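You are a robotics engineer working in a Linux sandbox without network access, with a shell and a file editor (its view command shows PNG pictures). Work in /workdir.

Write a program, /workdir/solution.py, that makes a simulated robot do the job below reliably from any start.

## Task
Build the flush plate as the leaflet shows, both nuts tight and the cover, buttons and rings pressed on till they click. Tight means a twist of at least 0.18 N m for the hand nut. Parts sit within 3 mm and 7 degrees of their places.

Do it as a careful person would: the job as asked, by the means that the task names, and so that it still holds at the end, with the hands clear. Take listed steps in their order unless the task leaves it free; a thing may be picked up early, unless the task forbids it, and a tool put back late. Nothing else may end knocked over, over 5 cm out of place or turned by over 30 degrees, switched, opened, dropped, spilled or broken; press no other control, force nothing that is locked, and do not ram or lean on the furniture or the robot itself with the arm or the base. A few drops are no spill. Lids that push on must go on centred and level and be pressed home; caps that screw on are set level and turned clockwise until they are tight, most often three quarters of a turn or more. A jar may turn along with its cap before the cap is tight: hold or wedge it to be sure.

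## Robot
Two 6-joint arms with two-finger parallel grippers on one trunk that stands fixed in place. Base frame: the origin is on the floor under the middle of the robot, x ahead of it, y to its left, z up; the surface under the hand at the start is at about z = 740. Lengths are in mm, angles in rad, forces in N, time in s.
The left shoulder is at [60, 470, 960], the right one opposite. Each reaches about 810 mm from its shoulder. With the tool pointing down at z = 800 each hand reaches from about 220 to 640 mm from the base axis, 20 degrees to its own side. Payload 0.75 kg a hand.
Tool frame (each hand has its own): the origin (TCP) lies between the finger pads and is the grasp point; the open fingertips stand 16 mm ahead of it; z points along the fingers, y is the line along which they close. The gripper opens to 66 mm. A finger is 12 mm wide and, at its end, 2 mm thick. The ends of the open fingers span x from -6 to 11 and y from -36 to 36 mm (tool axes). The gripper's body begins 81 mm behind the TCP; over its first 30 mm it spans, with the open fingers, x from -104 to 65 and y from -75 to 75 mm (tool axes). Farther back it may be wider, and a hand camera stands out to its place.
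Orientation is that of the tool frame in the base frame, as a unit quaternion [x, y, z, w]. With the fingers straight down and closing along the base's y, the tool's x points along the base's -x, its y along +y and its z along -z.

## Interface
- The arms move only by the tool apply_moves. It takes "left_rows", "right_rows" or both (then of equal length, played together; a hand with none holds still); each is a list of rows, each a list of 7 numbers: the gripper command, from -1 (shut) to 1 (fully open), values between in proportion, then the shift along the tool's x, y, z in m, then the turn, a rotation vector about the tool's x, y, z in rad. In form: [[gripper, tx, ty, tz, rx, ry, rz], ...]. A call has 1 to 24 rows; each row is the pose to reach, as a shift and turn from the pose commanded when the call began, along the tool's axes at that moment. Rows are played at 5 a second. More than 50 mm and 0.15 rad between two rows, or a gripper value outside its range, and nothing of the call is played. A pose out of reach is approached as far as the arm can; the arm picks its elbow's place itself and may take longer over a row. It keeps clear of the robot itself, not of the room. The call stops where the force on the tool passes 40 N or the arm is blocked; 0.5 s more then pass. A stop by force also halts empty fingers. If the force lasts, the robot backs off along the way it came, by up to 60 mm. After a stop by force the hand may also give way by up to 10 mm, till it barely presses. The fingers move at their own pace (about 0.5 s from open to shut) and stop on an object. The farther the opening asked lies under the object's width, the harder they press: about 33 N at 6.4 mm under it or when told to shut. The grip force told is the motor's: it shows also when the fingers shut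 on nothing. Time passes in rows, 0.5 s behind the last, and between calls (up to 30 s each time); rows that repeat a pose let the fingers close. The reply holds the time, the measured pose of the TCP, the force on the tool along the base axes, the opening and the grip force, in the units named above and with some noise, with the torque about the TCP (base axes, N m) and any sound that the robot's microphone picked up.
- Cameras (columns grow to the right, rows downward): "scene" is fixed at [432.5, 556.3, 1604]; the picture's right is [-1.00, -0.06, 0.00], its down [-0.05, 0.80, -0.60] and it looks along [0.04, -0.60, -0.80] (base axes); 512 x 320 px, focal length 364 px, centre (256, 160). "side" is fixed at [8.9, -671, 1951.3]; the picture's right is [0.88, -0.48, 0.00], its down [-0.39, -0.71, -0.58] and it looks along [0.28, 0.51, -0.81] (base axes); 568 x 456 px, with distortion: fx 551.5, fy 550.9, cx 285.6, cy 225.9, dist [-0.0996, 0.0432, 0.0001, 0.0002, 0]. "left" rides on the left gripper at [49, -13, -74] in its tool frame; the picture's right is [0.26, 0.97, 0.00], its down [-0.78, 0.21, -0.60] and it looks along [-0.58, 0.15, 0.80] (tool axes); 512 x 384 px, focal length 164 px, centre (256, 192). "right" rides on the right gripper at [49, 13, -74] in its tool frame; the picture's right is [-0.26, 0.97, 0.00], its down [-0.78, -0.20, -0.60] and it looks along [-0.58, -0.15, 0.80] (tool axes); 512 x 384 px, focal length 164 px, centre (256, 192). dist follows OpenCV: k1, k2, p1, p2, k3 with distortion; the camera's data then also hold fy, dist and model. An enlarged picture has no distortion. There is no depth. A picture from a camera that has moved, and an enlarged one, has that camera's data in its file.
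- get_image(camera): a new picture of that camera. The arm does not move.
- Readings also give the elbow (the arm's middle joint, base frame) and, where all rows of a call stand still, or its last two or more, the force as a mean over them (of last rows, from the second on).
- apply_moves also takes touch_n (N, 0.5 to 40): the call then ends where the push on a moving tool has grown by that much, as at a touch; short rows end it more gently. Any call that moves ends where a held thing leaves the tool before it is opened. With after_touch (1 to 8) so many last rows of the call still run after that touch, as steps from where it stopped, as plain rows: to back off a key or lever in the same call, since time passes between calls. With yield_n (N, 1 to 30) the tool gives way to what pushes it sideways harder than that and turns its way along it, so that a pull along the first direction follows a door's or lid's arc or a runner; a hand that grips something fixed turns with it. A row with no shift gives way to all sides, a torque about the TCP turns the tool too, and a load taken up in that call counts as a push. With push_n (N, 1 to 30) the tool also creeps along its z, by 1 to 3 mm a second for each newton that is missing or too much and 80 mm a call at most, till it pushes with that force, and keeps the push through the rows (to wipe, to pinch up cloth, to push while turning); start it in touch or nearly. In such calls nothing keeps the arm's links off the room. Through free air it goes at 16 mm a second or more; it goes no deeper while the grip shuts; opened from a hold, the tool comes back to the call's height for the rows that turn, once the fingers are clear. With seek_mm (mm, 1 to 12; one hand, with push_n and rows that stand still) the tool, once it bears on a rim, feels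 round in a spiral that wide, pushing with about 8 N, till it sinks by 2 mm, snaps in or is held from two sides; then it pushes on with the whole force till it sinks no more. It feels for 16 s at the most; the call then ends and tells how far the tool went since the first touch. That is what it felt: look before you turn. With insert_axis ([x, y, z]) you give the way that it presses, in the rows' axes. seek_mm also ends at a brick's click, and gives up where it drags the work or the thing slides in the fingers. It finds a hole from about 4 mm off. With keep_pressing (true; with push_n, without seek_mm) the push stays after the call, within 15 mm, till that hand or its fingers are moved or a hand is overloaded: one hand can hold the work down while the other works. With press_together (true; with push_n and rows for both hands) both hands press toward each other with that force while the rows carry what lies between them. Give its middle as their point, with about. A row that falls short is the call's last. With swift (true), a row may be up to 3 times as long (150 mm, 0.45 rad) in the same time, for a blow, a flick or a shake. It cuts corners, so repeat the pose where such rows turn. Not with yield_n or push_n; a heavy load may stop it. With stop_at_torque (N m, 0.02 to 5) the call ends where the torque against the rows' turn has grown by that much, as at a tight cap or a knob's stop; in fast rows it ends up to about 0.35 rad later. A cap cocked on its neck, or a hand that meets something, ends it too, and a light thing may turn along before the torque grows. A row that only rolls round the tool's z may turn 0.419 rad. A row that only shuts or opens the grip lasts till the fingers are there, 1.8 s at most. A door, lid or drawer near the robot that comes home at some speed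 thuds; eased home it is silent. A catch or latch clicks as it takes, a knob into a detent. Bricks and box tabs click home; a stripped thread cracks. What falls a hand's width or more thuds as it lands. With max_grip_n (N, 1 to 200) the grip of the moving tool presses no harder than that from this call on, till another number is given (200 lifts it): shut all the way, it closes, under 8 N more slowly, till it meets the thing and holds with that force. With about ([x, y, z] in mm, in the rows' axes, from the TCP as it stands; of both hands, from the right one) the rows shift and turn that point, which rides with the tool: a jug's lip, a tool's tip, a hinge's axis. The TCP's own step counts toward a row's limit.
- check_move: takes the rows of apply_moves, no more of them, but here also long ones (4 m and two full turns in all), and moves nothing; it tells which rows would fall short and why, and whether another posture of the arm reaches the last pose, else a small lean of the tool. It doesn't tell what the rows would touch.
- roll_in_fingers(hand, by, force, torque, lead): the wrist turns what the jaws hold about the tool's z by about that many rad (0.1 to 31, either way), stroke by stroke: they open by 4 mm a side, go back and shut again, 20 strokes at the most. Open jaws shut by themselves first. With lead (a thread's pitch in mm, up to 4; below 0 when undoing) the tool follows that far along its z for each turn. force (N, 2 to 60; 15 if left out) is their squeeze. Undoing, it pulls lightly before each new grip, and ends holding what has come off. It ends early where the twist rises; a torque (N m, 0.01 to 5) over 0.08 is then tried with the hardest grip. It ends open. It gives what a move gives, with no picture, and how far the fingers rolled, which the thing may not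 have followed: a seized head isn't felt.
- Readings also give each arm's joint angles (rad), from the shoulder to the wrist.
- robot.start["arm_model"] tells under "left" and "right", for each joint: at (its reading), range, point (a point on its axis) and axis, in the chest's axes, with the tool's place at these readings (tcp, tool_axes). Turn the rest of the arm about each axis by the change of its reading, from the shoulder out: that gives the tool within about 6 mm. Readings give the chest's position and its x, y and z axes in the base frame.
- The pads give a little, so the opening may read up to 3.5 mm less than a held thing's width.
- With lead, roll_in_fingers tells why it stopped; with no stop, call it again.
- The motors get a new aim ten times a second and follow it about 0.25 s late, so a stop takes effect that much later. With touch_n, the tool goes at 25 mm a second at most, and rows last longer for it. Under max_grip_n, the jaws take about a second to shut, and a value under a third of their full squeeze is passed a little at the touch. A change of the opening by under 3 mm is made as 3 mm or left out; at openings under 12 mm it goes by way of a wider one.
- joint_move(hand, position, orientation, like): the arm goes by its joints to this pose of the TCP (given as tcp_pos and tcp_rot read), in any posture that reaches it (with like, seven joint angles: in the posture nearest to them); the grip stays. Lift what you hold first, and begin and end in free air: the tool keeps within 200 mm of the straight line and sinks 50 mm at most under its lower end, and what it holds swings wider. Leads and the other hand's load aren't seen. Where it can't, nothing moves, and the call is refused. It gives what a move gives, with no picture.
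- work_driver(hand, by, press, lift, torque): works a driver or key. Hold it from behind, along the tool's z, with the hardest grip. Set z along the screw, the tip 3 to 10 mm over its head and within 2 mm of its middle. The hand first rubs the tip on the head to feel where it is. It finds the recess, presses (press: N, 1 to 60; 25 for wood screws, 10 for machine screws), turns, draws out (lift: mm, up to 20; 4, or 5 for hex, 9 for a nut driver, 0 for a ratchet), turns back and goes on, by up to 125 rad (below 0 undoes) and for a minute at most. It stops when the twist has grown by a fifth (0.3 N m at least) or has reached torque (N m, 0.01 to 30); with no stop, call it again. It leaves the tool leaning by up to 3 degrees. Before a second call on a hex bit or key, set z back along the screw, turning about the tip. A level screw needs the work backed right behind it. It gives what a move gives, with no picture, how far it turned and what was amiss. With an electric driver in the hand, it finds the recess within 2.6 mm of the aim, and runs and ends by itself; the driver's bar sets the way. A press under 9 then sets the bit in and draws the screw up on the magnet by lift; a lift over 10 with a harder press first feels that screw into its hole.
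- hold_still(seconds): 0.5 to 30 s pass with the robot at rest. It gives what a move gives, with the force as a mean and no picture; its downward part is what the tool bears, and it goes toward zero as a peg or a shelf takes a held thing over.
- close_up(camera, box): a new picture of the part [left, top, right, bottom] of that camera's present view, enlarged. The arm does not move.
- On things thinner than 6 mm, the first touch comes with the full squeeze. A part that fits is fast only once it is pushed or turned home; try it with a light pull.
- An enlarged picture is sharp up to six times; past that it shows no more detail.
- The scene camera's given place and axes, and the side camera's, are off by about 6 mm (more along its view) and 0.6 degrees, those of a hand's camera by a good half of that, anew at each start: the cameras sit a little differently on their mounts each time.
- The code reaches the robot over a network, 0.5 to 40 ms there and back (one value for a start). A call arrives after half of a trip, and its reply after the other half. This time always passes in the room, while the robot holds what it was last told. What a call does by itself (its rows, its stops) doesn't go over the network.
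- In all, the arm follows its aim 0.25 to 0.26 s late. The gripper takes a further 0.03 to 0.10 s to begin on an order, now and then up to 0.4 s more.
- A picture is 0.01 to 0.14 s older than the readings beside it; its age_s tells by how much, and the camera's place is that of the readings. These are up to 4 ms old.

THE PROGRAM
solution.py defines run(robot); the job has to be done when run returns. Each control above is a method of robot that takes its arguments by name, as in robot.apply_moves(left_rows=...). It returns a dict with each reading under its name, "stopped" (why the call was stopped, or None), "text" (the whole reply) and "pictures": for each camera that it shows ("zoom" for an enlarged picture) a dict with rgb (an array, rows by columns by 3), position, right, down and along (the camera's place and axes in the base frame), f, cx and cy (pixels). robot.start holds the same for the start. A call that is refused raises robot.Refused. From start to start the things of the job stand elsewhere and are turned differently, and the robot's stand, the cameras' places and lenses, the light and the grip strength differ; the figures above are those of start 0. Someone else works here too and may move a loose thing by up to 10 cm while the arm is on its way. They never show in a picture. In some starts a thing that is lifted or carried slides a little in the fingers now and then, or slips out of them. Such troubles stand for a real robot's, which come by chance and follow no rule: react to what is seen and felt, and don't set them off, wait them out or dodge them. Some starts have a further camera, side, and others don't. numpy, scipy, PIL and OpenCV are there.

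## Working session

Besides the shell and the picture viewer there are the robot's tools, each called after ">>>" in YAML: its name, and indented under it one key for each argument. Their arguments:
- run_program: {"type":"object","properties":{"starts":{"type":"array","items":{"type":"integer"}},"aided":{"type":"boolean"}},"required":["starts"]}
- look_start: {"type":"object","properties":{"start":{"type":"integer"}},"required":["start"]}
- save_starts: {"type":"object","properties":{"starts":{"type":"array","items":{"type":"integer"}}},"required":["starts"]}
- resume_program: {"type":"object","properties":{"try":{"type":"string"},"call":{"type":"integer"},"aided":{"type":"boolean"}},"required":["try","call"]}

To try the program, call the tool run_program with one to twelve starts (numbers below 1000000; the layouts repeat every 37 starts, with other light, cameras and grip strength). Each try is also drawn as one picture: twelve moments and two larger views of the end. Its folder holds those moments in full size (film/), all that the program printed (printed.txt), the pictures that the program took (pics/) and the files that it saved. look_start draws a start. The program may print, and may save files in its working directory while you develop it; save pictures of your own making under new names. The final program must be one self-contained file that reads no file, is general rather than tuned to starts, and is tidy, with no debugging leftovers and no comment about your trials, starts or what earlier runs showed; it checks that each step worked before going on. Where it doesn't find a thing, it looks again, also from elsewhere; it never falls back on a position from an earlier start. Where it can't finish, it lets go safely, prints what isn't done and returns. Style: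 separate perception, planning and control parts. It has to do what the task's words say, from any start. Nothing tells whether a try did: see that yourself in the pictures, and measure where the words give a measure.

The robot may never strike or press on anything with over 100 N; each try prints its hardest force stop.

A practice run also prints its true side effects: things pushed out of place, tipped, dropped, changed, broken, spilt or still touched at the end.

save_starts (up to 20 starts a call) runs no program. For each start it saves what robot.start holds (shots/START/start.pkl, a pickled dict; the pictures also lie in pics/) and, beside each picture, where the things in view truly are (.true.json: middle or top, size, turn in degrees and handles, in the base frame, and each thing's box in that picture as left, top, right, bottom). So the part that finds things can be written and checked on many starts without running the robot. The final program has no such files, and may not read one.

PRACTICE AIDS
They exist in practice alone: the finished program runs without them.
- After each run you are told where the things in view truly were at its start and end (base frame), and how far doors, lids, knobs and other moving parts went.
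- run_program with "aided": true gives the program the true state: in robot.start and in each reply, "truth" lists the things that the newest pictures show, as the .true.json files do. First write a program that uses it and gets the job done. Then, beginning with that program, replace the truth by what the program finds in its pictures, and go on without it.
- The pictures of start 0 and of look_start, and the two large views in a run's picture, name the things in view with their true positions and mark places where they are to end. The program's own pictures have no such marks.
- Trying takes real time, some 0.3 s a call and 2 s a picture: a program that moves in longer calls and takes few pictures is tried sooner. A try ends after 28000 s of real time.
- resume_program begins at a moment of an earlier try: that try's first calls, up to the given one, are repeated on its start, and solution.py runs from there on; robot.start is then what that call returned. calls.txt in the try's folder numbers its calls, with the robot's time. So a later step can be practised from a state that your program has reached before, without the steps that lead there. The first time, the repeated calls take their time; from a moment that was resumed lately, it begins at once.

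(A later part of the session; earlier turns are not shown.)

```bash
cd /workdir; cat src/d_tell.py src/e_plan.py
```

```text
SEARCHED = np.array([[-175.0, -460.0], [215.0, 440.0]])
SURE, DOUBTFUL = 0.42, 0.25  # evidence for a part


def tilt_trust(kind):
    """How far a part's outline is to be believed about its tilt: a spring's coils slant by themselves."""
    return 0.05 if kind is SPRING else 1.0


def spots_to_check(part, *finds):
    """Where to look more closely for a part: where it was last, then the best of each list of
    finds in turn, first those that have not been looked at yet."""
    def apart(spot, others):
        return all(norm(spot - other) > 25 for other in others)

    ranked = [(rank, put(pose, part.kind.middle)) for found in finds
              for rank, (evidence, pose) in enumerate(found) if evidence > 0.6 * DOUBTFUL]
    spots = [] if part.last_seen is None else [np.r_[part.last_seen[:2, 3], 20]]
    for _, spot in sorted(ranked, key=lambda one: (not apart(one[1], part.sought_at), one[0])):
        if apart(spot, spots):
            spots.append(spot)
    return spots[:4]


class Scene:
    """What is believed about the work place, and how the hands' pictures keep it up to date."""

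    def __init__(self):
        self.plate, self.board, self.leaflet = Body(plate_shape()), Body(board_shape()), Body(leaflet_shape())
        self.furniture = [Body(fixtures_shape()), Body(room_shape())]
        self.parts = parts_list()

    @property
    def fixed(self):
        return [self.plate, self.board, self.leaflet]

    @property
    def lying(self):
        """The parts that are known to lie somewhere, built in or loose."""
        return [part for part in self.parts if part.pose is not None]

    def things(self, but=None):
        return self.fixed + [part for part in self.lying if part is not but]

    def obstacles(self, but=None):
        return self.things(but) + self.furniture

    @staticmethod
    def hand(arm):
        """The fingers of a hand and what they hold."""
        bodies = [Body(fingers_shape(arm.gap), arm.pose)]
        return bodies + [Body(arm.load.shape, arm.pose @ arm.hold)] if arm.load else bodies

    def locate(self, arm, pictures, close=False):
        """Finds the camera in the work frame; from close by, by the assembly alone."""
        if not close and len(arm.calibration.sights) < 3:
            self.locate(arm, pictures, close=True)
        marks = [self.plate] + [part for part in self.lying if part.seated and part.kind is not SPRING]
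        marks += [] if close else [self.board, self.leaflet]
        others, camera = [body for body in self.things() if body not in marks], pictures[-1].pose
        cov = arm.calibration.camera_cov(arm.q) * 1.5 + spread(0.5, 0.001)
        vague = np.trace(cov[:3, :3]) > 10 ** 2
        match, jumped = None, False
        for attempt in range(8 if vague else 3):
            wider = attempt > (3 if vague else 0)
            trial = Match(pictures, marks, cov + wider * Calibration.JUMP, camera[:3, 3], self.hand(arm), others, attempt)
            if match is None or trial.share > match.share + 0.06 * wider:
                match, jumped = trial, wider
            if match.share > 0.55 and attempt >= 2 * vague:
                break
        if match.share > (0.5 if vague or jumped else 0.3):
            arm.calibration.learn(arm.q, inv(match.moved(np.eye(4))) @ camera, match.information, jumped)
        for picture in pictures:
            picture.pose = arm.calibration.camera(arm.q)
        return match

    def locate_by_load(self, arm, pictures):
        """Finds a hand by its load, in the other hand's pictures."""
        (fingers, load), camera = self.hand(arm), arm.calibration.camera(arm.q)
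        screens = self.things() + [fingers, Body(hand_shape(), arm.pose)]
        match = Match(pictures, [load], spread(3, 0.015), camera[:3, 3], screens)
        if match.share > 0.4:
            arm.calibration.learn(arm.q, match.moved(camera), match.information)
        return match

    def match_part(self, pictures, part, shift, tilt):
        """Matches a part that lies as believed, give or take these shifts and tilts."""
        tilt *= tilt_trust(part.kind)
        cov = spread(shift, (tilt, tilt, 0.05 if tilt_of(part.pose) > 0.05 else 0 if part.kind.round else 0.03))
        return Match(pictures, [part], cov, put(part.pose, part.kind.middle), self.things(part))

    def match_load(self, arm, pictures, slide):
        """Matches what a hand holds. It can slide along the pads and pivot between them, and may
        have done so by much more than expected."""
        fingers, load = self.hand(arm)
        axes, best = np.kron(np.eye(2), fingers.pose[:3, :3]), None
        for picture in pictures:
            picture.screens = [fingers]
        for attempt, width in enumerate((slide, 3, 3, 7, 7)):
            cov = axes @ spread((width, 0.4, width), (0.012, 0.03 * width * tilt_trust(arm.load.kind), 0.012)) @ axes.T
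            match = Match(pictures, [load], cov, put(fingers.pose, PINCH), self.things(), seed=attempt)
            if best is None or match.share > best.share + 0.04:
                best = match
            if best.share > 0.65:
                break
        return best

    def prepare(self, arm, picture):
        """Readies a picture for searching: notes where the hand was, and the board's colour."""
        picture.screens = self.hand(arm)
        points = grid(BOARD[0], (100, BOARD[1, 1]), 8).reshape(-1, 2) @ np.eye(2, 3)
        points = points[picture.shows(points, self.things(self.board))]
        if len(points) > 40:
            colours = picture.colours(points[None])[0]
            warmth = colours[:, 0] - colours[:, 2]
            arm.wood = np.median(colours[warmth >= np.median(warmth)], axis=0)
        picture.wood = arm.wood
        return picture

    def evidence(self, pictures, kind, pose, bodies):
        """How surely pictures show a part near a pose (0 to 1, or None if none shows that place),
        and its best pose."""
        middle = put(pose, kind.middle)
        near = sorted((p for p in pictures if p.shows(put(pose, kind.core), bodies).mean() > 0.5),
                      key=lambda p: norm(p.pose[:3, 3] - middle) / p.focal)[:3]
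        if not near:
            return None, pose
        if kind.round:
            covs = [spread(2, 0.2) if tilt_of(pose) > 0.05 else spread((2, 2, 1), (0.01, 0.01, 0))]
        else:
            covs = [spread(5, (tilt, tilt, 0.1)) for tilt in (0.03, 0.15, 0.25)]
        match = None
        for cov in covs:
            trial = Match(near, [Body(kind.shape, pose)], cov, middle, bodies)
            match = trial if match is None or trial.share > match.share + 0.08 else match
            if match.share > 0.6:
                break
        core = put(match.moved(pose), kind.core)
        colours = [p.likeness(core[None, shown], kind.colour) for p in near if (shown := p.shows(core, bodies)).any()]
        return match.share * min(1, 0.2 + 1.6 * np.mean(colours or [0])), match.moved(pose)

    def restfulness(self, kind, pose):
        """How far it is to be believed (0 to 1) that a part rests in a pose, neither afloat nor sunk in."""
        if (clearance(put(pose, kind.core), self.things()) < -1).mean() > 0.3:
            return 0.0
        gap = clearance(put(pose, kind.shape.edges[:, :3]), self.obstacles()).min()
        return 1 - 0.3 * np.clip(abs(gap) - (1.5 if kind.round else 4), 0, 1.5)

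    def review(self, pictures, reach=np.inf):
        """Forgets the places of those loose parts that pictures from near by do not show there."""
        for part in self.lying:
            near = [p for p in pictures if norm(p.pose[:3, 3] - part.pose[:3, 3]) < reach
                    and p.shows(put(part.pose, part.kind.core), self.things(part)).all()]
            if near and not part.seated and self.evidence(near, part.kind, part.pose, self.things(part))[0] < DOUBTFUL:
                part.lose()

    def resting_places(self, kind, region, spacing, heaped):
        """Points of a region on which a part may lie: on the wide flat tops, or also on other things."""
        cells = grid(*region, spacing).reshape(-1, 2)
        fitted = [part for part in self.lying if part.seated]
        cells = cells[relief(cells, self.furniture[1:] + [self.leaflet]) < 0]
        tops = relief(cells, [self.plate, self.board, *self.furniture, *fitted])
        floors = np.where(((cells > BOARD[0] - 2) & (cells < BOARD[1] + 2)).all(1), 0, COUNTER)
        floors = np.where((np.abs(cells) < PLATE_HALF).all(1), PLATE_TOP, floors)
        for cover in (part for part in self.lying if part.kind is COVER):
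            on_it = (np.abs(put(inv(cover.pose), cells @ np.eye(2, 3))[:, :2]) < COVER_HALF).all(1)
            floors = np.where(on_it, cover.pose[2, 3] + COVER.height, floors)
        places = [np.c_[cells, floors + (8 if kind is BRACE else 0)]]
        if heaped:
            high = np.flatnonzero(tops > floors + 3)
            near = cKDTree(cells[high]).query(cells)[0] < kind.radius if len(high) else []
            places += [np.c_[cells, floors + height][near] for height in (-8, 6, 12, 18, 24, 30)]
        places = np.vstack(places)
        for part in self.lying:
            if not part.seated:
                local = put(inv(part.pose), places + kind.middle)
                inside = norm(local[:, :2], axis=1) < part.kind.radius if part.kind.round else part.shape.distance(local) < 0
                places = places[~inside]
        return places

    def search(self, pictures, kind, toppled=False, region=SEARCHED, heaped=False):
        """The likeliest poses of a part, other than those of the known ones, each after its evidence."""
        bodies, spacing = self.things(), 2.5 if kind.round else 6.0
        places = self.resting_places(kind, region, spacing, heaped)
        middles = places + kind.middle
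        shown = np.array([p.shows(middles, bodies) * (p.focal / norm(middles - p.pose[:3, 3], axis=1)).clip(0, 1.5) ** 2
                          for p in pictures])
        attitudes = kind.attitudes(toppled)
        scores = np.array([scan_for(kind, attitude, places, spacing, pictures, shown) for attitude in attitudes])
        found, least = [], 0.5 * scores.max(initial=0)
        while len(found) < (8 if toppled else 4) and scores.max(initial=0) > least:
            k, n = np.unravel_index(scores.argmax(), scores.shape)
            evidence, pose = self.evidence(pictures, kind, shifted(attitudes[k], places[n]), bodies)
            found.append(((evidence or 0) * self.restfulness(kind, pose), pose))
            alike = [np.trace(other[:3, :3].T @ attitudes[k][:3, :3]) > 2.6 for other in attitudes]
            scores[np.ix_(alike, norm(places - places[n], axis=1) < 0.5 * kind.radius + 6)] = 0
        return sorted(found, key=lambda one: -one[0])


# ======================================================================================
# Planning
# ======================================================================================

LONGEST_STRETCH = 596.0
NEAREST_WRIST = 200.0  # along the base's x, to stay clear of the trunk
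TRAVEL_HEIGHT = 80.0  # of the fingertips and of what they hold
STROKE_STEP = 0.135  # turn round a nut in one row
TRAVEL_STEP = np.array([0.06, 0.06, 0.1, 0.12, 0.12, 0.13])  # of each joint in one row


def pinching(spot, heading, tilt):
    """The tool's pose with the pads over a spot, and the fingertips' lowest edge at its height."""
    rotation = pointing(heading, tilt)
    return frame(spot + Z * (6 * np.cos(tilt) + 5 * abs(np.sin(tilt))) - rotation @ PINCH, rotation)


class Grip:
    """A way to hold a part: the tool's pose in the part's frame, and the width between the pads."""

    def __init__(self, tool, tilt, width, cost):
        self.tool, self.tilt, self.width, self.cost = tool, tilt, width, cost + 2.5 * tilt ** 2
        self.opening = min(width + 14, 66)


def grips(kind, pose):
    """The ways to take a part that has this pose."""
    found = [Grip(pinching((x, y, kind.tips), heading, tilt), tilt, width, cost)
             for x, y, heading, width, cost in kind.pinches for tilt in np.radians(np.arange(-10, 51, 5))]
    if kind.round and tilt_of(pose) > 0.05:
        waist, along = put(pose, Z * kind.waist), np.arctan2(pose[1, 2], pose[0, 2])
        found += [Grip(inv(pose) @ pinching(waist - Z * depth, heading, tilt), tilt, 2 * kind.radius, 8 / depth)
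                  for depth in (7, 4.5, 2) for heading in (along, along + np.pi) for tilt in np.radians(np.arange(-40, 56, 5))]
    return found


def squeezed(kind, hold, tool_in_part):
    """A part's pose in the tool's frame once the pads have centred it, and squared it if it is round."""
    spot = put(hold @ tool_in_part, PINCH)
    askew = turn_of((hold @ tool_in_part)[:3, :3]) * (1, 0, 1) * kind.round
    return nudged(hold, -np.r_[Y * spot[1], askew], spot)


def room_for_tool(poses, gap, bodies):
    """The least room that the hand has at these poses, after an allowance that grows up the hand."""
    local = tool_points(gap)
    allowance = 0.07 * norm(local - PINCH, axis=1).clip(10, 150) - 0.7
    points = np.vstack([put(pose, local) for pose in poses])
    return (clearance(points, bodies).reshape(len(poses), -1) - allowance).min()


def points_down(tool):
    return tool[2, 2] < -0.45


def stretch_strain(stretch):
    return np.where((stretch > 200) & (stretch < LONGEST_STRETCH), (np.maximum(stretch - 545, 0) / 42) ** 2, np.inf)


def strain(calibration, tool, force=0.0):
    """How hard it is for an arm to work at a pose, pressing down; infinite where it cannot."""
    link, in_base = calibration.link, inv(calibration.base) @ tool
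    cost = float(stretch_strain(link.stretch(in_base))) if points_down(tool) else np.inf
    if np.isinf(cost) or put(in_base, -Z * link.hand)[0] < NEAREST_WRIST:
        return np.inf
    q = calibration.true_joints(tool) - calibration.values[4:10]
    q[1] += 0.0025 * force
    if (q < link.low + 0.06).any() or (q > link.high - 0.03).any() or abs(q[3]) > 1.5 or q[4] < 0.25:
        return np.inf
    return cost + 0.15 * q[3] ** 2 + 0.12 * q[5] ** 2


def best_tool(calibration, tools, gap, bodies, limit=np.inf, force=0.0):
    """The cost and the best of some tool poses, each of which is to be reached from above."""
    best = limit, None
    for cost, k in sorted((strain(calibration, tool, force), k) for k, tool in enumerate(tools)):
        if cost >= best[0]:
            break
        room = room_for_tool([raised(tools[k], height) for height in (0, 12, 30)], gap, bodies)
        cost += 2 * max(0, 1 - room / 2) ** 2
        if room > 0 and cost < best[0]:
            best = cost, tools[k]
    return best if best[1] is not None else (np.inf, None)


def spun(kind, pose, tool_in_part):
    """The tool poses for all the turns of a part that come to the same."""
    return [pose @ level(0, 0, 0, spin) @ tool_in_part for spin in kind.spins]


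class Move:
    """One arm takes a part from `source` with a grip, at the tool pose `take`, and sets it down at `place`."""

    def __init__(self, arm, grip, source, take, place, cost):
        self.arm, self.grip, self.source, self.take, self.place, self.cost = arm, grip, source, take, place, cost


def plan_move(arms, kind, source, targets, bodies):
    """The best move of a part from one pose to any of some others, or None."""
    options = []
    for arm in arms:
        for grip in grips(kind, source):
            ends = [[tool for pose in poses for tool in spun(kind, pose, grip.tool)] for poses in ([source], targets)]
            least = grip.cost + sum(min(strain(arm.calibration, tool) for tool in tools) for tools in ends)
            options.append((least, len(options), arm, grip, ends))
    best = None
    for least, _, arm, grip, (takes, sets) in sorted(options):
        if least >= (best.cost if best else np.inf):
            break
        take_cost, take = best_tool(arm.calibration, takes, grip.opening, bodies + [Body(kind.shape, source)])
        if take is not None:
            set_cost, tool = best_tool(arm.calibration, sets, grip.width + 8, bodies)
            if grip.cost + take_cost + set_cost < (best.cost if best else np.inf):
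                best = Move(arm, grip, source, take, tool @ inv(grip.tool), grip.cost + take_cost + set_cost)
    return best


def plan_direct(arms, kind, source, target, bodies):
    return plan_move(arms, kind, source, [target], bodies)


def free_places(kind, bodies):
    """Poses in which a part can stand on the board or on the back plate, and a cost for each."""
    cells, spots = grid(BOARD[0] - 100, BOARD[1] + 100, 2), grid(BOARD[0] + 36, BOARD[1] - 36, 8).reshape(-1, 2)
    heights, around = relief(cells, bodies), grid([-kind.radius] * 2, [kind.radius] * 2, 3).reshape(-1, 2)
    solids = [around[kind.shape.distance(np.c_[around, np.full(len(around), z)]) <= 0] for z in (1, kind.height - 4)]
    places, costs = [], []
    for floor in (0, PLATE_TOP):
        rooms = [2 * distance_transform_edt(heights < floor + z) - 1 for z in (1, 30 if kind is COVER else 1)]
        for yaw in np.arange(0, 2 * np.pi / len(kind.spins) - 0.01, np.pi / 12):
            under = [tuple(np.round((spots.T[:, :, None] + (turn(Z * yaw)[:2, :2] @ solid.T)[:, None]
                                     - cells[0, 0, :, None, None]) / 2).astype(int)) for solid in solids]
            room = np.minimum(*[room[covered].min(1) for room, covered in zip(rooms, under)])
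            free = (room > 2.5) & ((heights[under[0]] > floor - 1).mean(1) > 0.75)
            places += [level(x, y, floor, yaw) for x, y in spots[free]]
            costs += list(1.5 * np.maximum(0, 1 - room[free] / 14))
    return np.array(places).reshape(-1, 4, 4), np.array(costs)


def plan_relay(arms, kind, source, target, bodies):
    """A move to a free place from which the part can be taken on to its target, or None."""
    places, crowding = free_places(kind, bodies)
    costs = crowding.copy()
    for end in (source, target):
        least = np.full(len(places), np.inf)
        for arm in arms:
            for grip in (grip for grip in grips(kind, end) if points_down(grip.tool)):
                cost = grip.cost + best_tool(arm.calibration, spun(kind, end, grip.tool), grip.opening, bodies)[0]
                if np.isfinite(cost):
                    tools = spun(kind, inv(arm.calibration.base) @ places, grip.tool)
                    least = np.minimum(least, cost + stretch_strain(arm.link.stretch(np.array(tools))).min(0))
        costs += least
    relays = []
    for _ in range(30):
        if len(relays) >= 4 or not np.isfinite(costs).any():
            break
        place, extra = places[costs.argmin()], crowding[costs.argmin()]
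        costs[(norm(places[:, :3, 3] - place[:3, 3], axis=1) < 20) & (places[:, :3, 0] @ place[:3, 0] > 0.99)] = np.inf
        first = plan_direct(arms, kind, source, place, bodies)
        second = first and plan_direct(arms, kind, place, target, bodies)
        if second:
            first.cost += second.cost + extra
            relays.append(first)
    return min(relays, key=lambda move: move.cost, default=None)


def plan_aside(arms, kind, source, bodies):
    """A move to a roomy place on the board near by, or None."""
    places, costs = free_places(kind, bodies)
    costs += norm(places[:, :3, 3] - source[:3, 3], axis=1) / 200 + places[:, 2, 3]
    return plan_move(arms, kind, source, places[np.argsort(costs)[:12:3]], bodies)


def plan_righting(arms, kind, source, target, bodies):
    """A move that leaves a toppled part on a roomy place, as near to standing as can be, or None."""
    places, crowding = free_places(kind, bodies)
    spots = []
    for place in places[np.argsort(crowding + norm(places[:, :2, 3] - (-110, 0), axis=1) / 600 + places[:, 2, 3])]:
        if len(spots) < 4 and all(norm(place[:3, 3] - spot[:3, 3]) > 80 for spot in spots):
            spots.append(place)
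    for tilt in np.radians((15, 45, 70, 80, 90, 100)):
        if tilt < tilt_of(source) + 0.2:
            targets = [raised(spot, 2) @ kind.grounded(k * np.pi / 6, tilt) for spot in spots for k in range(12)]
            if move := plan_move(arms, kind, source, targets, bodies):
                return move
    return None


def plan_rest(arm, bodies):
    """A free place near by on which an arm can set down what it holds."""
    kind = arm.load.kind
    places, costs = free_places(kind, bodies)
    costs += norm(places[:, :3, 3] - arm.pose[:3, 3], axis=1) / 200
    tools = np.array(spun(kind, inv(arm.calibration.base) @ places, inv(arm.hold)))
    costs += stretch_strain(arm.link.stretch(tools)).min(0)
    for place in places[np.argsort(costs)[:120:3]]:
        tools = spun(kind, raised(place, 3), inv(arm.hold))
        if best_tool(arm.calibration, tools, arm.gap + 8, bodies)[1] is not None:
            return place
    return places[costs.argmin()]


def within_reach(calibration, pose, stretch=585):
    """The pose, drawn toward the shoulder as far as the arm would be stretched more than that."""
    wrist = pose[:3, 3] - pose[:3, 2] * calibration.link.hand - put(calibration.base, calibration.link.shoulder)
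    return shifted(pose, -unit(wrist) * max(0, norm(wrist) - stretch))


def route(calibration, start, goal, points, bodies):
    """Joint postures that take the hand up, across and down. `points` ride with the tool."""
    def room(postures):
        return [clearance(put(calibration.tool(q), points), bodies).min() for q in postures]

    ends = [within_reach(calibration, raised(pose, max(0, TRAVEL_HEIGHT - put(pose, points)[:, 2].min())), 592)
            for pose in (start, goal)]
    best = None
    for back in (0, 30, 60, 100, 150):
        aside = [within_reach(calibration, shifted(end, (-back, 0, back / 3))) for end in ends] if back else []
        stops = [calibration.joints(pose, 1) for pose in (start, ends[0], *aside, ends[1], goal)]
        legs = [np.linspace(a, b, int(np.abs((b - a) / TRAVEL_STEP).max()) + 2)[1:] for a, b in zip(stops, stops[1:])]
        lack = min(25, *room([stops[1], stops[-2]])) - min(room(np.vstack(legs[1:-1])))
        if best is None or lack < best[0]:
            best = lack, np.vstack(legs)
        if lack < 3:
            break
    return best[1]


def plan_strokes(arm, nut, bodies):
    """The cost and the tool poses of the best clockwise stroke round a nut at this pose."""
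    shoulder = put(arm.calibration.base, arm.link.shoulder)
    headings = np.arctan2(*(nut[:3, 3] - shoulder)[1::-1]) - np.arange(-12, 13) * STROKE_STEP
    best = np.inf, None
    for tilt in np.radians(np.arange(0, 51, 5)):
        tools = [pinching(put(nut, Z * NUT.tips), heading, tilt) for heading in headings]
        strains = np.array([strain(arm.calibration, tool) for tool in tools])
        for k in np.flatnonzero(np.isfinite(strains)):
            if room_for_tool([tools[k]], 2 * NUT.radius + 14, bodies) < 0.5:
                strains[k] = np.inf
        for first in range(len(tools)):
            for last in range(first + 5, len(tools) + 1):
                cost = 40 / (last - first - 1) + 4 * tilt ** 2 + strains[first:last].max()
                if cost < best[0]:
                    best = cost, tools[first:last]
    return best


def view_pose(arm, target, bodies, distance=250, lean=0.8, aside=0.0):
    """A pose of the tool, leaning away from the shoulder, that has a point in the upper half of
    the camera's picture, which the fingers leave free."""
    target, calibration = np.array(target, float), arm.calibration
    heading = np.arctan2(*(target - put(calibration.base, arm.link.shoulder))[1::-1])
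    rotation = pointing(heading + aside, lean)
    camera = rotation @ calibration.camera_in_tool[:3]
    pose = frame(target - camera[:, :3] @ unit((0, -0.5, 1)) * distance - camera[:, 3], rotation)
    while room_for_tool([within_reach(calibration, pose)], arm.OPEN, bodies) < 25:
        pose = shifted(pose, (-10, 0, 3))
    return within_reach(calibration, pose)


def parking_pose(arm):
    side = np.sign(arm.link.shoulder[1])
    return arm.calibration.base @ frame(arm.link.shoulder + (220, -90 * side, 40), pointing(-0.4 * side, 0.1))


def plan_press(arms, spot, gap, bodies):
    """The arm and the tool's pose with which the fingertips best press down on a spot."""
    best = np.inf, None, None
    for arm in arms:
        for tilt in np.radians(np.arange(5, 51, 5)):
            rotations = [pointing(heading, tilt) for heading in np.arange(24) * np.pi / 12]
            tools = [frame(spot + 3 * Z - rotation @ TIP, rotation) for rotation in rotations]
            cost, tool = best_tool(arm.calibration, tools, gap, bodies, force=30)
            if cost + 4 * tilt ** 2 < best[0]:
                best = cost + 4 * tilt ** 2, arm, raised(tool, -3)
    return best[1:]
```

```bash
cd /workdir; cat src/f_arm.py; cat dev/job.py
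```

```text
# ======================================================================================
# Control
# ======================================================================================

class Trouble(Exception):
    """A step did not work, but may work when it is tried again."""


class Lost(Exception):
    """The job cannot be finished."""


class Arm:
    """One arm with its hand and camera. Poses are true poses of the tool in the work frame."""

    SAG = np.array([0, 10, 0, 0, 0, 0]) / 1000  # how far a joint gives under the arm's weight
    PLAY = np.array([2.0, 15.5, 2.8, 2, 1.5, 2.5]) / 1000  # how far a joint's order leads before it moves
    STEP = np.array([0.5, 0.5, 0.8, 1.2, 1.2, 1.5]) / 1000  # the least turn that is worth an order
    STIFFNESS = np.array([43, 265, 227, 78, 37, 10.4]) * 1000  # N mm per rad
    OPEN = 66.0

    def __init__(self, robot, side):
        self.robot, self.side, start = robot, side, robot.start
        model, chest = start['arm_model'][side], np.round(np.array(start['chest position']) / 5) * 5
        self.link = Linkage(model, chest)
        self.aim = self.link.forward(self.link.inverse(frame(model['tcp'] + chest, np.transpose(model['tool_axes']))))
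        self.blank = Picture(start['pictures'][side])
        self.told_mount = inv(self.aim) @ self.blank.told
        self.clicked, self.wood = False, None
        self._read(start)
        self.order, self.slack, self.opening = self.q, self.SAG, self.OPEN
        self.calibration, self.load, self.hold, self.parked = None, None, None, False

    def _read(self, reply):
        side = self.side
        self.told = frame(reply[side + '_tcp_pos'], Rotation.from_quat(reply[side + '_tcp_rot']).as_matrix())
        self.q = self.link.fuse(self.told, reply[side + '_joint angles'])
        self.force, self.torque = np.array(reply[side + '_force']), np.array(reply[side + '_ft_torque'])
        self.gap, self.squeeze = reply[side + '_finger_gap'], reply[side + '_grip_force']
        self.stopped, self.fell_short = reply.get('stopped'), any('out of reach' in key for key in reply)
        self.clicked |= 'snap' in (reply.get('heard') or '')

    @property
    def pose(self):
        return self.calibration.tool(self.q)

    def send(self, orders, **options):
        """Plays joint orders, a row each or more. Tells whether they ran to their end."""
        poses, last = [], self.aim
        for order in orders:
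            step = step_between(last, self.link.forward(np.clip(order, self.link.low + 0.01, self.link.high - 0.01)))
            count = int(max(norm(step[:3]) / 48, norm(step[3:]) / 0.145)) + 1
            poses += [nudged(last, step * (k + 1) / count) for k in range(count)]
            last = poses[-1]
        for first in range(0, len(poses), 24):
            steps = [inv(self.aim) @ pose for pose in poses[first:first + 24]]
            rows = [[float(v) for v in (2 * self.opening / self.OPEN - 1, *s[:3, 3] / 1000, *turn_of(s[:3, :3]))]
                    for s in steps]
            self._read(self.robot.apply_moves(**{self.side + '_rows': rows}, **options))
            self.aim, self.order = poses[first + len(rows) - 1], np.clip(orders[-1], self.link.low + 0.01, self.link.high - 0.01)
            if self.stopped:
                self.aim, self.order, self.slack = self.told, self.q, self.SAG
                return False
        return True

    def follow(self, postures, rest=0, opening=None, afresh=True, push=0.0, **options):
        """Goes through joint postures, and takes up each joint's play where it turns round.

        With an opening, the fingers move first. With a push, they press down on what they hold.
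        Unless it starts afresh, the orders keep what they lead the joints by."""
        start, orders = self.q, []
        if afresh:
            self.slack = np.clip(self.order - start + self.SAG, -self.PLAY, self.PLAY)
        if opening is not None:
            self.opening, orders = opening, [self.order]
        first = start - self.SAG + self.slack if afresh else self.order
        at, order, slack = start, first + self.lean(push, PINCH), self.slack
        for posture in postures:
            moves = np.abs(posture - at) > self.STEP
            taut = np.where(moves, np.sign(posture - at) * self.PLAY, slack)
            order = order + moves * (posture - at) + taut - slack
            at, slack = np.where(moves, posture, at), taut
            orders.append(order)
        if not self.send(orders + orders[-1:] * rest, **options):
            return False
        felt = np.clip(self.slack + (self.order - first) - (self.q - start), -self.PLAY, self.PLAY)
        self.slack = np.where(np.abs(at - start) > 0.015, slack, felt)
        return True

    def postures(self, goals, pace):
        """Postures along straight lines through the goals, about `pace` mm apart."""
        last, postures = self.pose, []
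        for goal in goals:
            step = step_between(last, goal)
            count = int(max(norm(step[:3]), 300 * norm(step[3:])) / pace) + 1
            postures += [self.calibration.joints(nudged(last, step * (k + 1) / count), 1) for k in range(count)]
            last = goal
        return postures

    def go(self, *goals, pace=28, **options):
        return self.follow(self.postures(goals, pace), **options)

    def set_gap(self, opening, **options):
        self.opening = float(np.clip(opening, 0, self.OPEN))
        self.send([self.order] * 3, **options)

    def miss(self, goal, point=np.zeros(3)):
        """How far a point of the tool is above its goal, and the step that it would still be off
        if the shoulder alone, the least precise joint, took it to that height."""
        pose = self.pose
        at, error = put(pose, point), np.r_[put(goal, point) - put(pose, point), step_between(pose, goal)[3:]]
        arc = self.jacobian(at)[:, 1]
        return -error[2], error - arc * error[2] / arc[2]

    def jacobian(self, at):
        base = self.calibration.base
        true = self.q + self.calibration.values[4:10]
        return np.kron(np.eye(2), base[:3, :3]) @ self.link.jacobian(true, put(inv(base), at))

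    def trim(self, goal, point, drop=0.0, gain=0.8, onward=0.0):
        """Corrects part of what the tool is off its goal, and lowers it along the shoulder's arc.
        The other joints also make up for a goal that sinks onward."""
        if self.fell_short:
            raise Trouble('the %s arm cannot reach its goal' % self.side)
        error, jacobian = self.miss(goal, point)[1], self.jacobian(put(self.pose, point))
        ahead = self.miss(raised(goal, -onward), point)[1] - error
        error[3:] -= np.clip(error[3:], (-0.008, -0.008, 0), (0.008, 0.008, 0))
        change = np.linalg.solve(jacobian, gain * error + ahead)
        change[1] -= drop / jacobian[2, 1]
        if drop >= 0 and -0.012 < change[1] < 0:
            change[1] = 0
        return self.follow([self.q + change / 2, self.q + change], afresh=False)

    def lean(self, force, point):
        """What the orders must lead by for a point of the tool to press down with a force."""
        return -force * self.jacobian(put(self.pose, point))[2] / self.STIFFNESS

    def bear(self, postures, force, point, **options):
        """Goes through postures while a point of the tool presses down."""
        self.slack = self.PLAY * (0, 1, 0, 0, 0, 0)
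        lead = self.slack - self.SAG + self.lean(1, point) * np.reshape(force, (-1, 1))
        return self.send(list(np.array(postures) + lead), **options)

    def ease(self):
        """Takes off any push, and stays where it is."""
        self.bear([self.q] * 2, 0, PINCH)

    def rub(self, goal, point, width, force=3.0):
        """Slides a point of the tool in a spiral round its goal, under a light push."""
        jacobian = self.jacobian(put(goal, point))
        across = unit(jacobian[:3, 0])  # the waist is soft, so friction takes more of this way
        rows, offsets = 18, []
        for k in range(rows):
            radius = width * min(1, (k + 2) / (rows - 4))
            offsets.append(np.cross(across, Z) * radius * np.cos(k) + across * (radius + 2.5) * np.sin(k))
        middle = self.calibration.joints(goal)
        return self.bear([middle + np.linalg.solve(jacobian, np.r_[offset, 0, 0, 0])
                          for offset in [0 * Z, *offsets, 0 * Z, 0 * Z]], force, point)

    def snap(self, around=None):
        """A picture of the hand camera, or an enlarged one that holds the given points."""
        if around is None:
            return self._placed(self.robot.get_image(camera=self.side)['pictures'][self.side])
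        wide = self.blank
        wide.pose = self.calibration.camera(self.q)
        pixels = np.clip(wide.project(around)[0], 0, wide.size)
        half = wide.size / 2 * np.clip(((np.ptp(pixels, axis=0) + 12) / wide.size).max(), 1 / 6, 0.9)
        middle = np.clip((pixels.min(0) + pixels.max(0)) / 2, half, wide.size - half)
        return self._placed(self._enlarged(middle - half, middle + half))

    def mosaic(self):
        """The camera's whole view, put together from its enlarged quarters at one exposure."""
        whole, half = self.snap().rgb, self.blank.size // 2
        tiles = {(i, j): self._enlarged(half * (i, j), half * (i + 1, j + 1)) for i in (0, 1) for j in (0, 1)}
        for (i, j), tile in tiles.items():
            quarter = whole[j * half[1]:(j + 1) * half[1], i * half[0]:(i + 1) * half[0]]
            tiles[i, j] = dict(tile, rgb=tile['rgb'] * (quarter.mean((0, 1)) / tile['rgb'].mean((0, 1))))
        return self._placed(dict(tiles[0, 0], rgb=np.vstack([np.hstack([tiles[i, j]['rgb'] for i in (0, 1)])
                                                             for j in (0, 1)])))

    def _enlarged(self, low, high):
        return self.robot.close_up(camera=self.side, box=[int(round(v)) for v in (*low, *high)])['pictures']['zoom']

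    def _placed(self, data):
        picture = Picture(data)
        self.q = self.link.inverse(picture.told @ inv(self.told_mount))
        picture.pose = self.calibration.camera(self.q)
        return picture
"""dev wrappers: prints, pictures, truth"""
from harness import *
import functools,traceback
B=Builder
NOW={'show':True}
def say(s,*a): print('[%d]'%s.robot.n,*a)
def tell(s,p,at=None):
    if not hasattr(s.robot,'last_truth') or getattr(s,'o',None) is None: return
    c=[t for t in s.robot.last_truth if t['name']==TRUTH.get(p.name,p.name)]; at=p.seat[:3,3] if at is None else at
    if c:
        t=min(c,key=lambda t:norm(t['centre']-s.o-at)); print('     truth',p.name,t['centre']-s.o,'yaw',t['yaw'],'tilt',t['tilt'],np.array(t['foot_top_z'])-749)
def show(s,a,pic,tag,extra=()):
    if not NOW['show']: return
    im=draw(pic,s.scene.things()+s.scene.hand(a)+list(extra),scale=1.5 if pic.size[0]<700 else 1,spacing=6,im=None if pic.size[0]>=700 else None) if 0 else draw(pic,s.scene.things()+s.scene.hand(a)+list(extra),scale=2 if pic.size[0]<700 else 1,spacing=6)
    cv2.imwrite('v%04d_%s.jpg'%(s.robot.n,tag),im[...,::-1])
def wrapm(cls,name):
    def deco(f):
        orig=getattr(cls,name)
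        setattr(cls,name,lambda s,*a,**k:f(orig,s,*a,**k))
    return deco
@wrapm(Arm,'_read')
def _(o,s,r):
    o(s,r)
    if r.get('stopped'): print('   STOP',r['stopped'],'F',s.force,'T',s.torque)
    if r.get('heard'): print('   HEARD',repr(r['heard']))
@wrapm(Scene,'locate')
def _(o,s,a,pics,close=False):
    m=o(s,a,pics,close); NOW['pics']=pics
    if m.share<.5 or norm(m.step[:3])>3 or close: print('      locate',a.side,m.step*MR,'share %.2f n %d'%(m.share,m.count))
    return m
@wrapm(Scene,'match_part')
def _(o,s,pics,p,*r,**k):
    m=o(s,pics,p,*r,**k); NOW['m']=m; return m
@wrapm(Scene,'match_load')
def _(o,s,*r,**k):
    m=o(s,*r,**k); NOW['m']=m; return m
@wrapm(Scene,'locate_by_load')
def _(o,s,a,pics):
    m=o(s,a,pics); print('      watch',m.step*MR,'share %.2f n %d'%(m.share,m.count),'sd',np.sqrt(np.diag(m.cov_after))*MR)
    if NOW['show']: cv2.imwrite('v%04d_watch.jpg'%a.robot.n,draw(pics[0],s.things()+s.hand(a),scale=2,spacing=6)[...,::-1])
    return m
@wrapm(Scene,'search')
def _(o,s,pics,kind,toppled=False,*r,**k):
    t=time.process_time(); f=o(s,pics,kind,toppled,*r,**k)
    print('    search',[n for n,v in KINDS.items() if v is kind][0],'toppled' if toppled else '','%.1fs'%(time.process_time()-t),' | '.join('%.2f %s t%.0f'%(e,np.round(p[:3,3]).astype(int),np.degrees(tilt_of(p))) for e,p in f[:3])); return f
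@wrapm(Part,'lose')
def _(o,s,*r): print('   LOSE',s.name); o(s,*r)
@wrapm(B,'see_part')
def _(o,s,a,p,*r,**k):
    try: return o(s,a,p,*r,**k)
    finally:
        m=NOW['m']; say(s,'  part',p.name,m.step*MR,'share %.2f n %d'%(m.share,m.count),None if p.pose is None else p.pose[:3,3]); show(s,a,NOW['pics'][1],'part')
        if p.pose is not None: tell(s,p,p.pose[:3,3])
@wrapm(B,'see_load')
def _(o,s,a,*r,**k):
    o(s,a,*r,**k); m=NOW['m']; A=np.kron(np.eye(2),a.pose[:3,:3]); P=a.pose@a.hold
    say(s,'  held',A.T@m.step*MR,'share %.2f n %d'%(m.share,m.count),'at',P[:3,3],'axis',P[:2,2]*1e3,'gap',a.gap); show(s,a,m.pictures[0],'held')
    if a.load.kind is COVER: print('     believed',put(P,Z*18.5)); tell(s,a.load); print('     plate',[np.array(t['centre'])-s.o for t in getattr(s.robot,'last_truth',[]) if t['name']=='back plate'])
@wrapm(B,'line_up')
def _(o,s,a,g,pt,*r,**k):
    n=s.robot.n; o(s,a,g,pt,*r,**k); h,e=a.miss(g,pt); say(s,'    up %d h %.1f'%(s.robot.n-n,h),e*MR)
@wrapm(B,'lower')
def _(o,s,a,g,pt,*r,**k):
    n=s.robot.n; h=o(s,a,g,pt,*r,**k); say(s,'    low %d h %.1f'%(s.robot.n-n,h),a.miss(raised(g,h),pt)[1]*MR,'Fz',a.force[2]); return h
@wrapm(Arm,'rub')
def _(o,s,g,pt,w,*r,**k):
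    x=o(s,g,pt,w,*r,**k); print('        rub',w,'h %.1f'%s.miss(g,pt)[0],'Fz',s.force[2]); return x
@wrapm(B,'take')
def _(o,s,p,m):
    say(s,'TAKE',p.name,m.arm.side,'tilt',round(np.degrees(m.grip.tilt)),'w',m.grip.width,'cost %.1f'%m.cost,'from',p.pose[:3,3],'to',m.place[:3,3]); o(s,p,m)
@wrapm(B,'stroke')
def _(o,s,a,tools,back,tw):
    r=o(s,a,tools,back,tw); c=[c for c in s.robot.calls[-4:] if 'stop_at_torque' in c[1]][-1][2]
    say(s,'    stroke %.2f'%r[0],r[1],'gap',c[a.side+'_finger_gap'],'Tz',c[a.side+'_ft_torque'][2],'Fz',c[a.side+'_force'][2],'back',a.miss(back[0],PINCH)[0].round(1)); return r
@wrapm(B,'tighten')
def _(o,s,n):
    dump(s,'tighten '+n.name); say(s,'TIGHTEN',n.name)
    if NOW.get('skip'): return
    o(s,n)
@wrapm(B,'press')
def _(o,s,p): say(s,'PRESS',p.name); o(s,p)
@wrapm(B,'survey')
def _(o,s,*a):
    say(s,'SURVEY',*a); pics=o(s,*a)
    if pics and NOW['show']: sheet([draw(p,s.scene.things(),scale=1,spacing=8) for p in pics],'v%04d_survey.jpg'%s.robot.n,cols=3,w=640,h=480)
    return pics
@wrapm(B,'look_closer')
def _(o,s,*a):
    say(s,'CLOSER',*a); pics=o(s,*a)
    if NOW['show']: sheet([draw(p,s.scene.things(),scale=1,spacing=8) for p in pics],'v%04d_closer.jpg'%s.robot.n,cols=3,w=512,h=384)
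    return pics
@wrapm(Scene,'evidence')
def _(o,s,pics,kind,pose,bodies):
    r=o(s,pics,kind,pose,bodies)
    if NOW.get('insp'): print('    evidence',[n for n,v in KINDS.items() if v is kind][0],pose[:3,3],'%.2f'%(r[0] or -1),r[1][:3,3])
    return r
@wrapm(B,'inspect')
def _(o,s,parts):
    dump(s,'inspect'); say(s,'INSPECT'); NOW['insp']=1; o(s,parts); NOW['insp']=0
@wrapm(Arm,'follow')
def _(o,s,postures,*r,**k):
    drops=NOW.get('drops',{})
    if s.load and drops.get(s.load.name) and len(postures)>8 and k.get('rest')==1:
        drops[s.load.name]-=1; rng=NOW['rng']; n=int(len(postures)*rng.uniform(.15,.85)); postures=list(postures)
        o(s,postures[:n]); print('   DROP',s.load.name,(s.pose@s.hold)[:3,3]); s.opening=min(66,s.gap+14); o(s,postures[n:n+2]); s.set_gap(0); s.stopped='dropped'
        return False
    return o(s,postures,*r,**k)
@wrapm(B,'fit')
def _(o,s,p):
    if p.seated: return
    if NOW.get('until')==p.name: raise KeyboardInterrupt
    dump(s,'fit '+p.name); say(s,'FIT',p.name,'cpu %.0f'%time.process_time(),time.strftime('%H:%M:%S'),'clock',s.robot.calls[-1][2].get('clock'))
    if not NOW.get('goon'): return o(s,p)
    try: o(s,p)
    except Lost as e: print('Not done (going on):',e)
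def byname(s): return {p.name:p for p in s.scene.parts}
def go(robot,run=None,ck=None,first=None,**opt):
    NOW.update(opt); NOW['rng']=np.random.default_rng(int(abs(robot.start['left_tcp_pos'][0]*10))+opt.get('seed',0)); out=sys.stdout; sys.stdout=open('o.txt','w',buffering=1)
    if run:
        s=restore(robot,run,ck); s.get_bearings=lambda:None; B.get_bearings=lambda s:None; del s.get_bearings
    else:
        s=B(Log(robot)); s.o=origin(robot.start['truth']) if robot.start.get('truth') else None
    try:
        if first: first(s)
        s.build()
    except KeyboardInterrupt: pass
    except Exception: traceback.print_exc(file=sys.stdout); traceback.print_exc(file=out)
    s.robot.save(); sys.stdout.flush(); sys.stdout=out
    print(''.join(l[:90].strip()+'; ' for l in open('o.txt') if any(k in l for k in ('Not done','is built'))),'calls',s.robot.n,'MB',__import__('resource').getrusage(0).ru_maxrss//1024)
def from_truth(s,T,parts):
    T=list(T)
    for p in parts:
        c=[t for t in T if t['name']==TRUTH.get(p.name,p.name)]
        if p.pose is not None: c.sort(key=lambda t:norm(t['centre'][:2]-s.o[:2]-p.pose[:2,3]))
        if not c: print('no truth for',p.name); continue
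        t=c[0]; T.remove(t)
        p.pose=level(t['centre'][0]-s.o[0],t['centre'][1]-s.o[1],t['foot_top_z'][0]-749,0 if p.kind.round else np.radians(t['yaw']+90))
```

```bash
cd /workdir; sed -n '/FIT large trim ring/,/FIT small trim ring/p' runs/043_start52/o.txt | cut -c1-220 | grep -v locate | head -120
```

```text
[864] FIT large trim ring cpu 205 06:44:06 clock None
[864] TAKE large trim ring left tilt 15 w 59.2 cost 1.1 from [ 45.36 165.34   0.11] to [-0. 42. 44.]
[869]   part large trim ring [-1.45  0.78 -0.03 -0.28 -1.32  0.  ] share 0.88 n 849 [ 43.92 166.12   0.08]
     truth large trim ring [ 47. 164.   5.] yaw -88.0 tilt 0 [ 0. 11.]
[873]     up 3 h 4.9 [-0.57 -0.06  0.    0.08 -3.83  6.63]
[876]     low 3 h -1.4 [  0.49  -0.01   0.     0.1  -10.98   6.72] Fz 3.9
[880]   held [ -3.12   0.18   0.26  -8.02 -10.5    2.39] share 0.85 n 849 at [ 41.67 166.23  31.1 ] axis [-12.51  20.76] gap 57.3
[883]   held [-0.03  0.02  0.08 -0.37 -0.78  0.07] share 0.86 n 891 at [-6.27 43.66 86.88] axis [-1.36  3.58] gap 57.3
[885]     up 1 h 6.6 [  0.02  -0.35   0.   -10.92  -7.74  -2.11]
[888]   held [ 0.01 -0.01 -0.02  0.19  0.37 -0.04] share 0.89 n 891 at [ 0.43 41.97 62.61] axis [ 1.14 -3.01] gap 57.3
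[889]     up 1 h 7.8 [ -0.33  -0.24   0.   -12.48  -9.54   0.4 ]
[892]     low 3 h -0.8 [  1.89  -2.     0.   -15.95 -15.61  -2.52] Fz 0.1
[895]   held [ 0.01 -0.01 -0.03 -0.88  8.63  0.24] share 0.87 n 798 at [-1.95 44.66 45.93] axis [ 19.05 -16.56] gap 57.3
[898]     up 2 h 7.9 [  1.75  -0.66  -0.   -10.4  -11.5    5.71]
[901]   held [-0.02  0.   -0.02 -0.54 -1.2   0.15] share 0.88 n 896 at [-1.12 42.1  63.86] axis [ 1.07 -0.63] gap 57.3
[905]     up 4 h 3.5 [ 0.24  0.09  0.   -8.22 -3.53  5.99]
[907]     low 2 h -0.1 [ 0.92 -1.47  0.   -7.76 -6.81 -0.36] Fz 2.1
[910]   held [-0.07 -0.05 -0.04 -4.11 29.99  1.27] share 0.85 n 784 at [-2.54 45.6  45.69] axis [ 24.43 -23.61] gap 57.0
[915]     up 4 h 7.2 [0.17 1.94 0.   4.31 1.11 1.9 ]
[918]   held [-0.03  0.02  0.02 -0.25 -2.53  0.06] share 0.88 n 904 at [ 0.5  39.37 63.27] axis [-12.44  14.21] gap 57.0
[919]     up 1 h 5.5 [-0.71 -0.24  0.    2.14  6.06 -3.28]
[922]     low 3 h 1.1 [-0.87  0.9   0.    3.44  7.38  3.91] Fz 3.1
[925]   held [ 0.03 -0.03 -0.01  0.29  2.71 -0.05] share 0.88 n 805 at [-0.62 43.94 45.97] axis [0.51 0.95] gap 57.0
[929]   part large trim ring [-0.83  1.63  1.99 77.61 71.77 -0.  ] share 0.86 n 772 [-1.23 44.06 44.02]
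     truth large trim ring [ 1. 42. 50.] yaw -77.0 tilt 6 [40. 59.]
[929] PRESS large trim ring
[934]     up 1 h 3.7 [-0.18  1.08  0.   -3.14 -0.79 -9.21]
   STOP stopped in row 3 (left hand): the force on the tool passed its limit at 40 N (the readings are from after the stop); the commanded pose is now the measured one F [ 1.3 -1.   2.7] T [ 0.14  0.01 -0.04]
[946]   part large trim ring [-0.39  0.23 -0.31 48.56 36.27 -4.03] share 0.83 n 606 [-1.82 44.56 43.76]
     truth large trim ring [ 1. 42. 49.] yaw -76.0 tilt 9 [38. 61.]
Trying again: the large trim ring did not click home.
[946] TAKE large trim ring left tilt 20 w 59.2 cost 2.5 from [-1.82 44.56 43.76] to [-0. 42. 44.]
[949]   part large trim ring [ 0.03  0.07  0.09  2.06  1.49 -0.03] share 0.83 n 632 [-1.8  44.64 43.86]
     truth large trim ring [ 1. 42. 49.] yaw -76.0 tilt 9 [38. 61.]
[951]     up 1 h 3.9 [ 0.78 -0.81  0.   -9.16 -4.54 -2.32]
[955]     low 4 h 0.1 [-0.04  0.43  0.   -4.99 -4.17 -1.05] Fz 3.3
[959]   held [-0.92  0.21 -0.15 -0.97 -2.57  0.4 ] share 0.83 n 899 at [-2.46 45.25 67.91] axis [ 109.24 -129.25] gap 57.9
[962]   held [-0.03 -0.01  0.02  0.08 -0.69 -0.02] share 0.80 n 910 at [-1.17 42.21 86.86] axis [-8.52  3.41] gap 57.9
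[965]     up 2 h 3.8 [-0.21 -0.17  0.   -9.88 -4.1   2.12]
[968]   held [ 0.03  0.   -0.06  0.67  1.11 -0.24] share 0.81 n 911 at [ 0.48 42.06 59.72] axis [ 1.18 -4.27] gap 57.9
[968]     up 0 h 3.7 [ 0.2  -0.74  0.   -8.71 -5.65  0.  ]
[971]     low 3 h 1.2 [-0.97  1.53  0.   -3.83 -8.65  3.77] Fz 3.0
[974]   held [ 0.03 -0.01 -0.01 -0.49  0.82  0.18] share 0.86 n 813 at [ 0.44 41.31 45.63] axis [ 8.79 -4.22] gap 57.9
[978]   part large trim ring [0.37 0.23 0.1  2.42 0.64 0.  ] share 0.82 n 658 [ 0.37 42.25 42.1 ]
     truth large trim ring [ 2. 41. 48.] yaw -76.0 tilt 0 [42. 53.]
[978] PRESS large trim ring
[985]     up 3 h 1.9 [-0.28 -0.34  0.   -5.72 -8.87 -0.07]
   HEARD 'snap'
[997]   part large trim ring [ 0.13 -0.14 -1.3  -0.09  3.54  0.  ] share 0.86 n 904 [ 0.48 42.1  40.8 ]
     truth large trim ring [ 2. 40. 47.] yaw -76.0 tilt 0 [41. 52.]
[997] FIT small trim ring cpu 223 06:45:24 clock None
```

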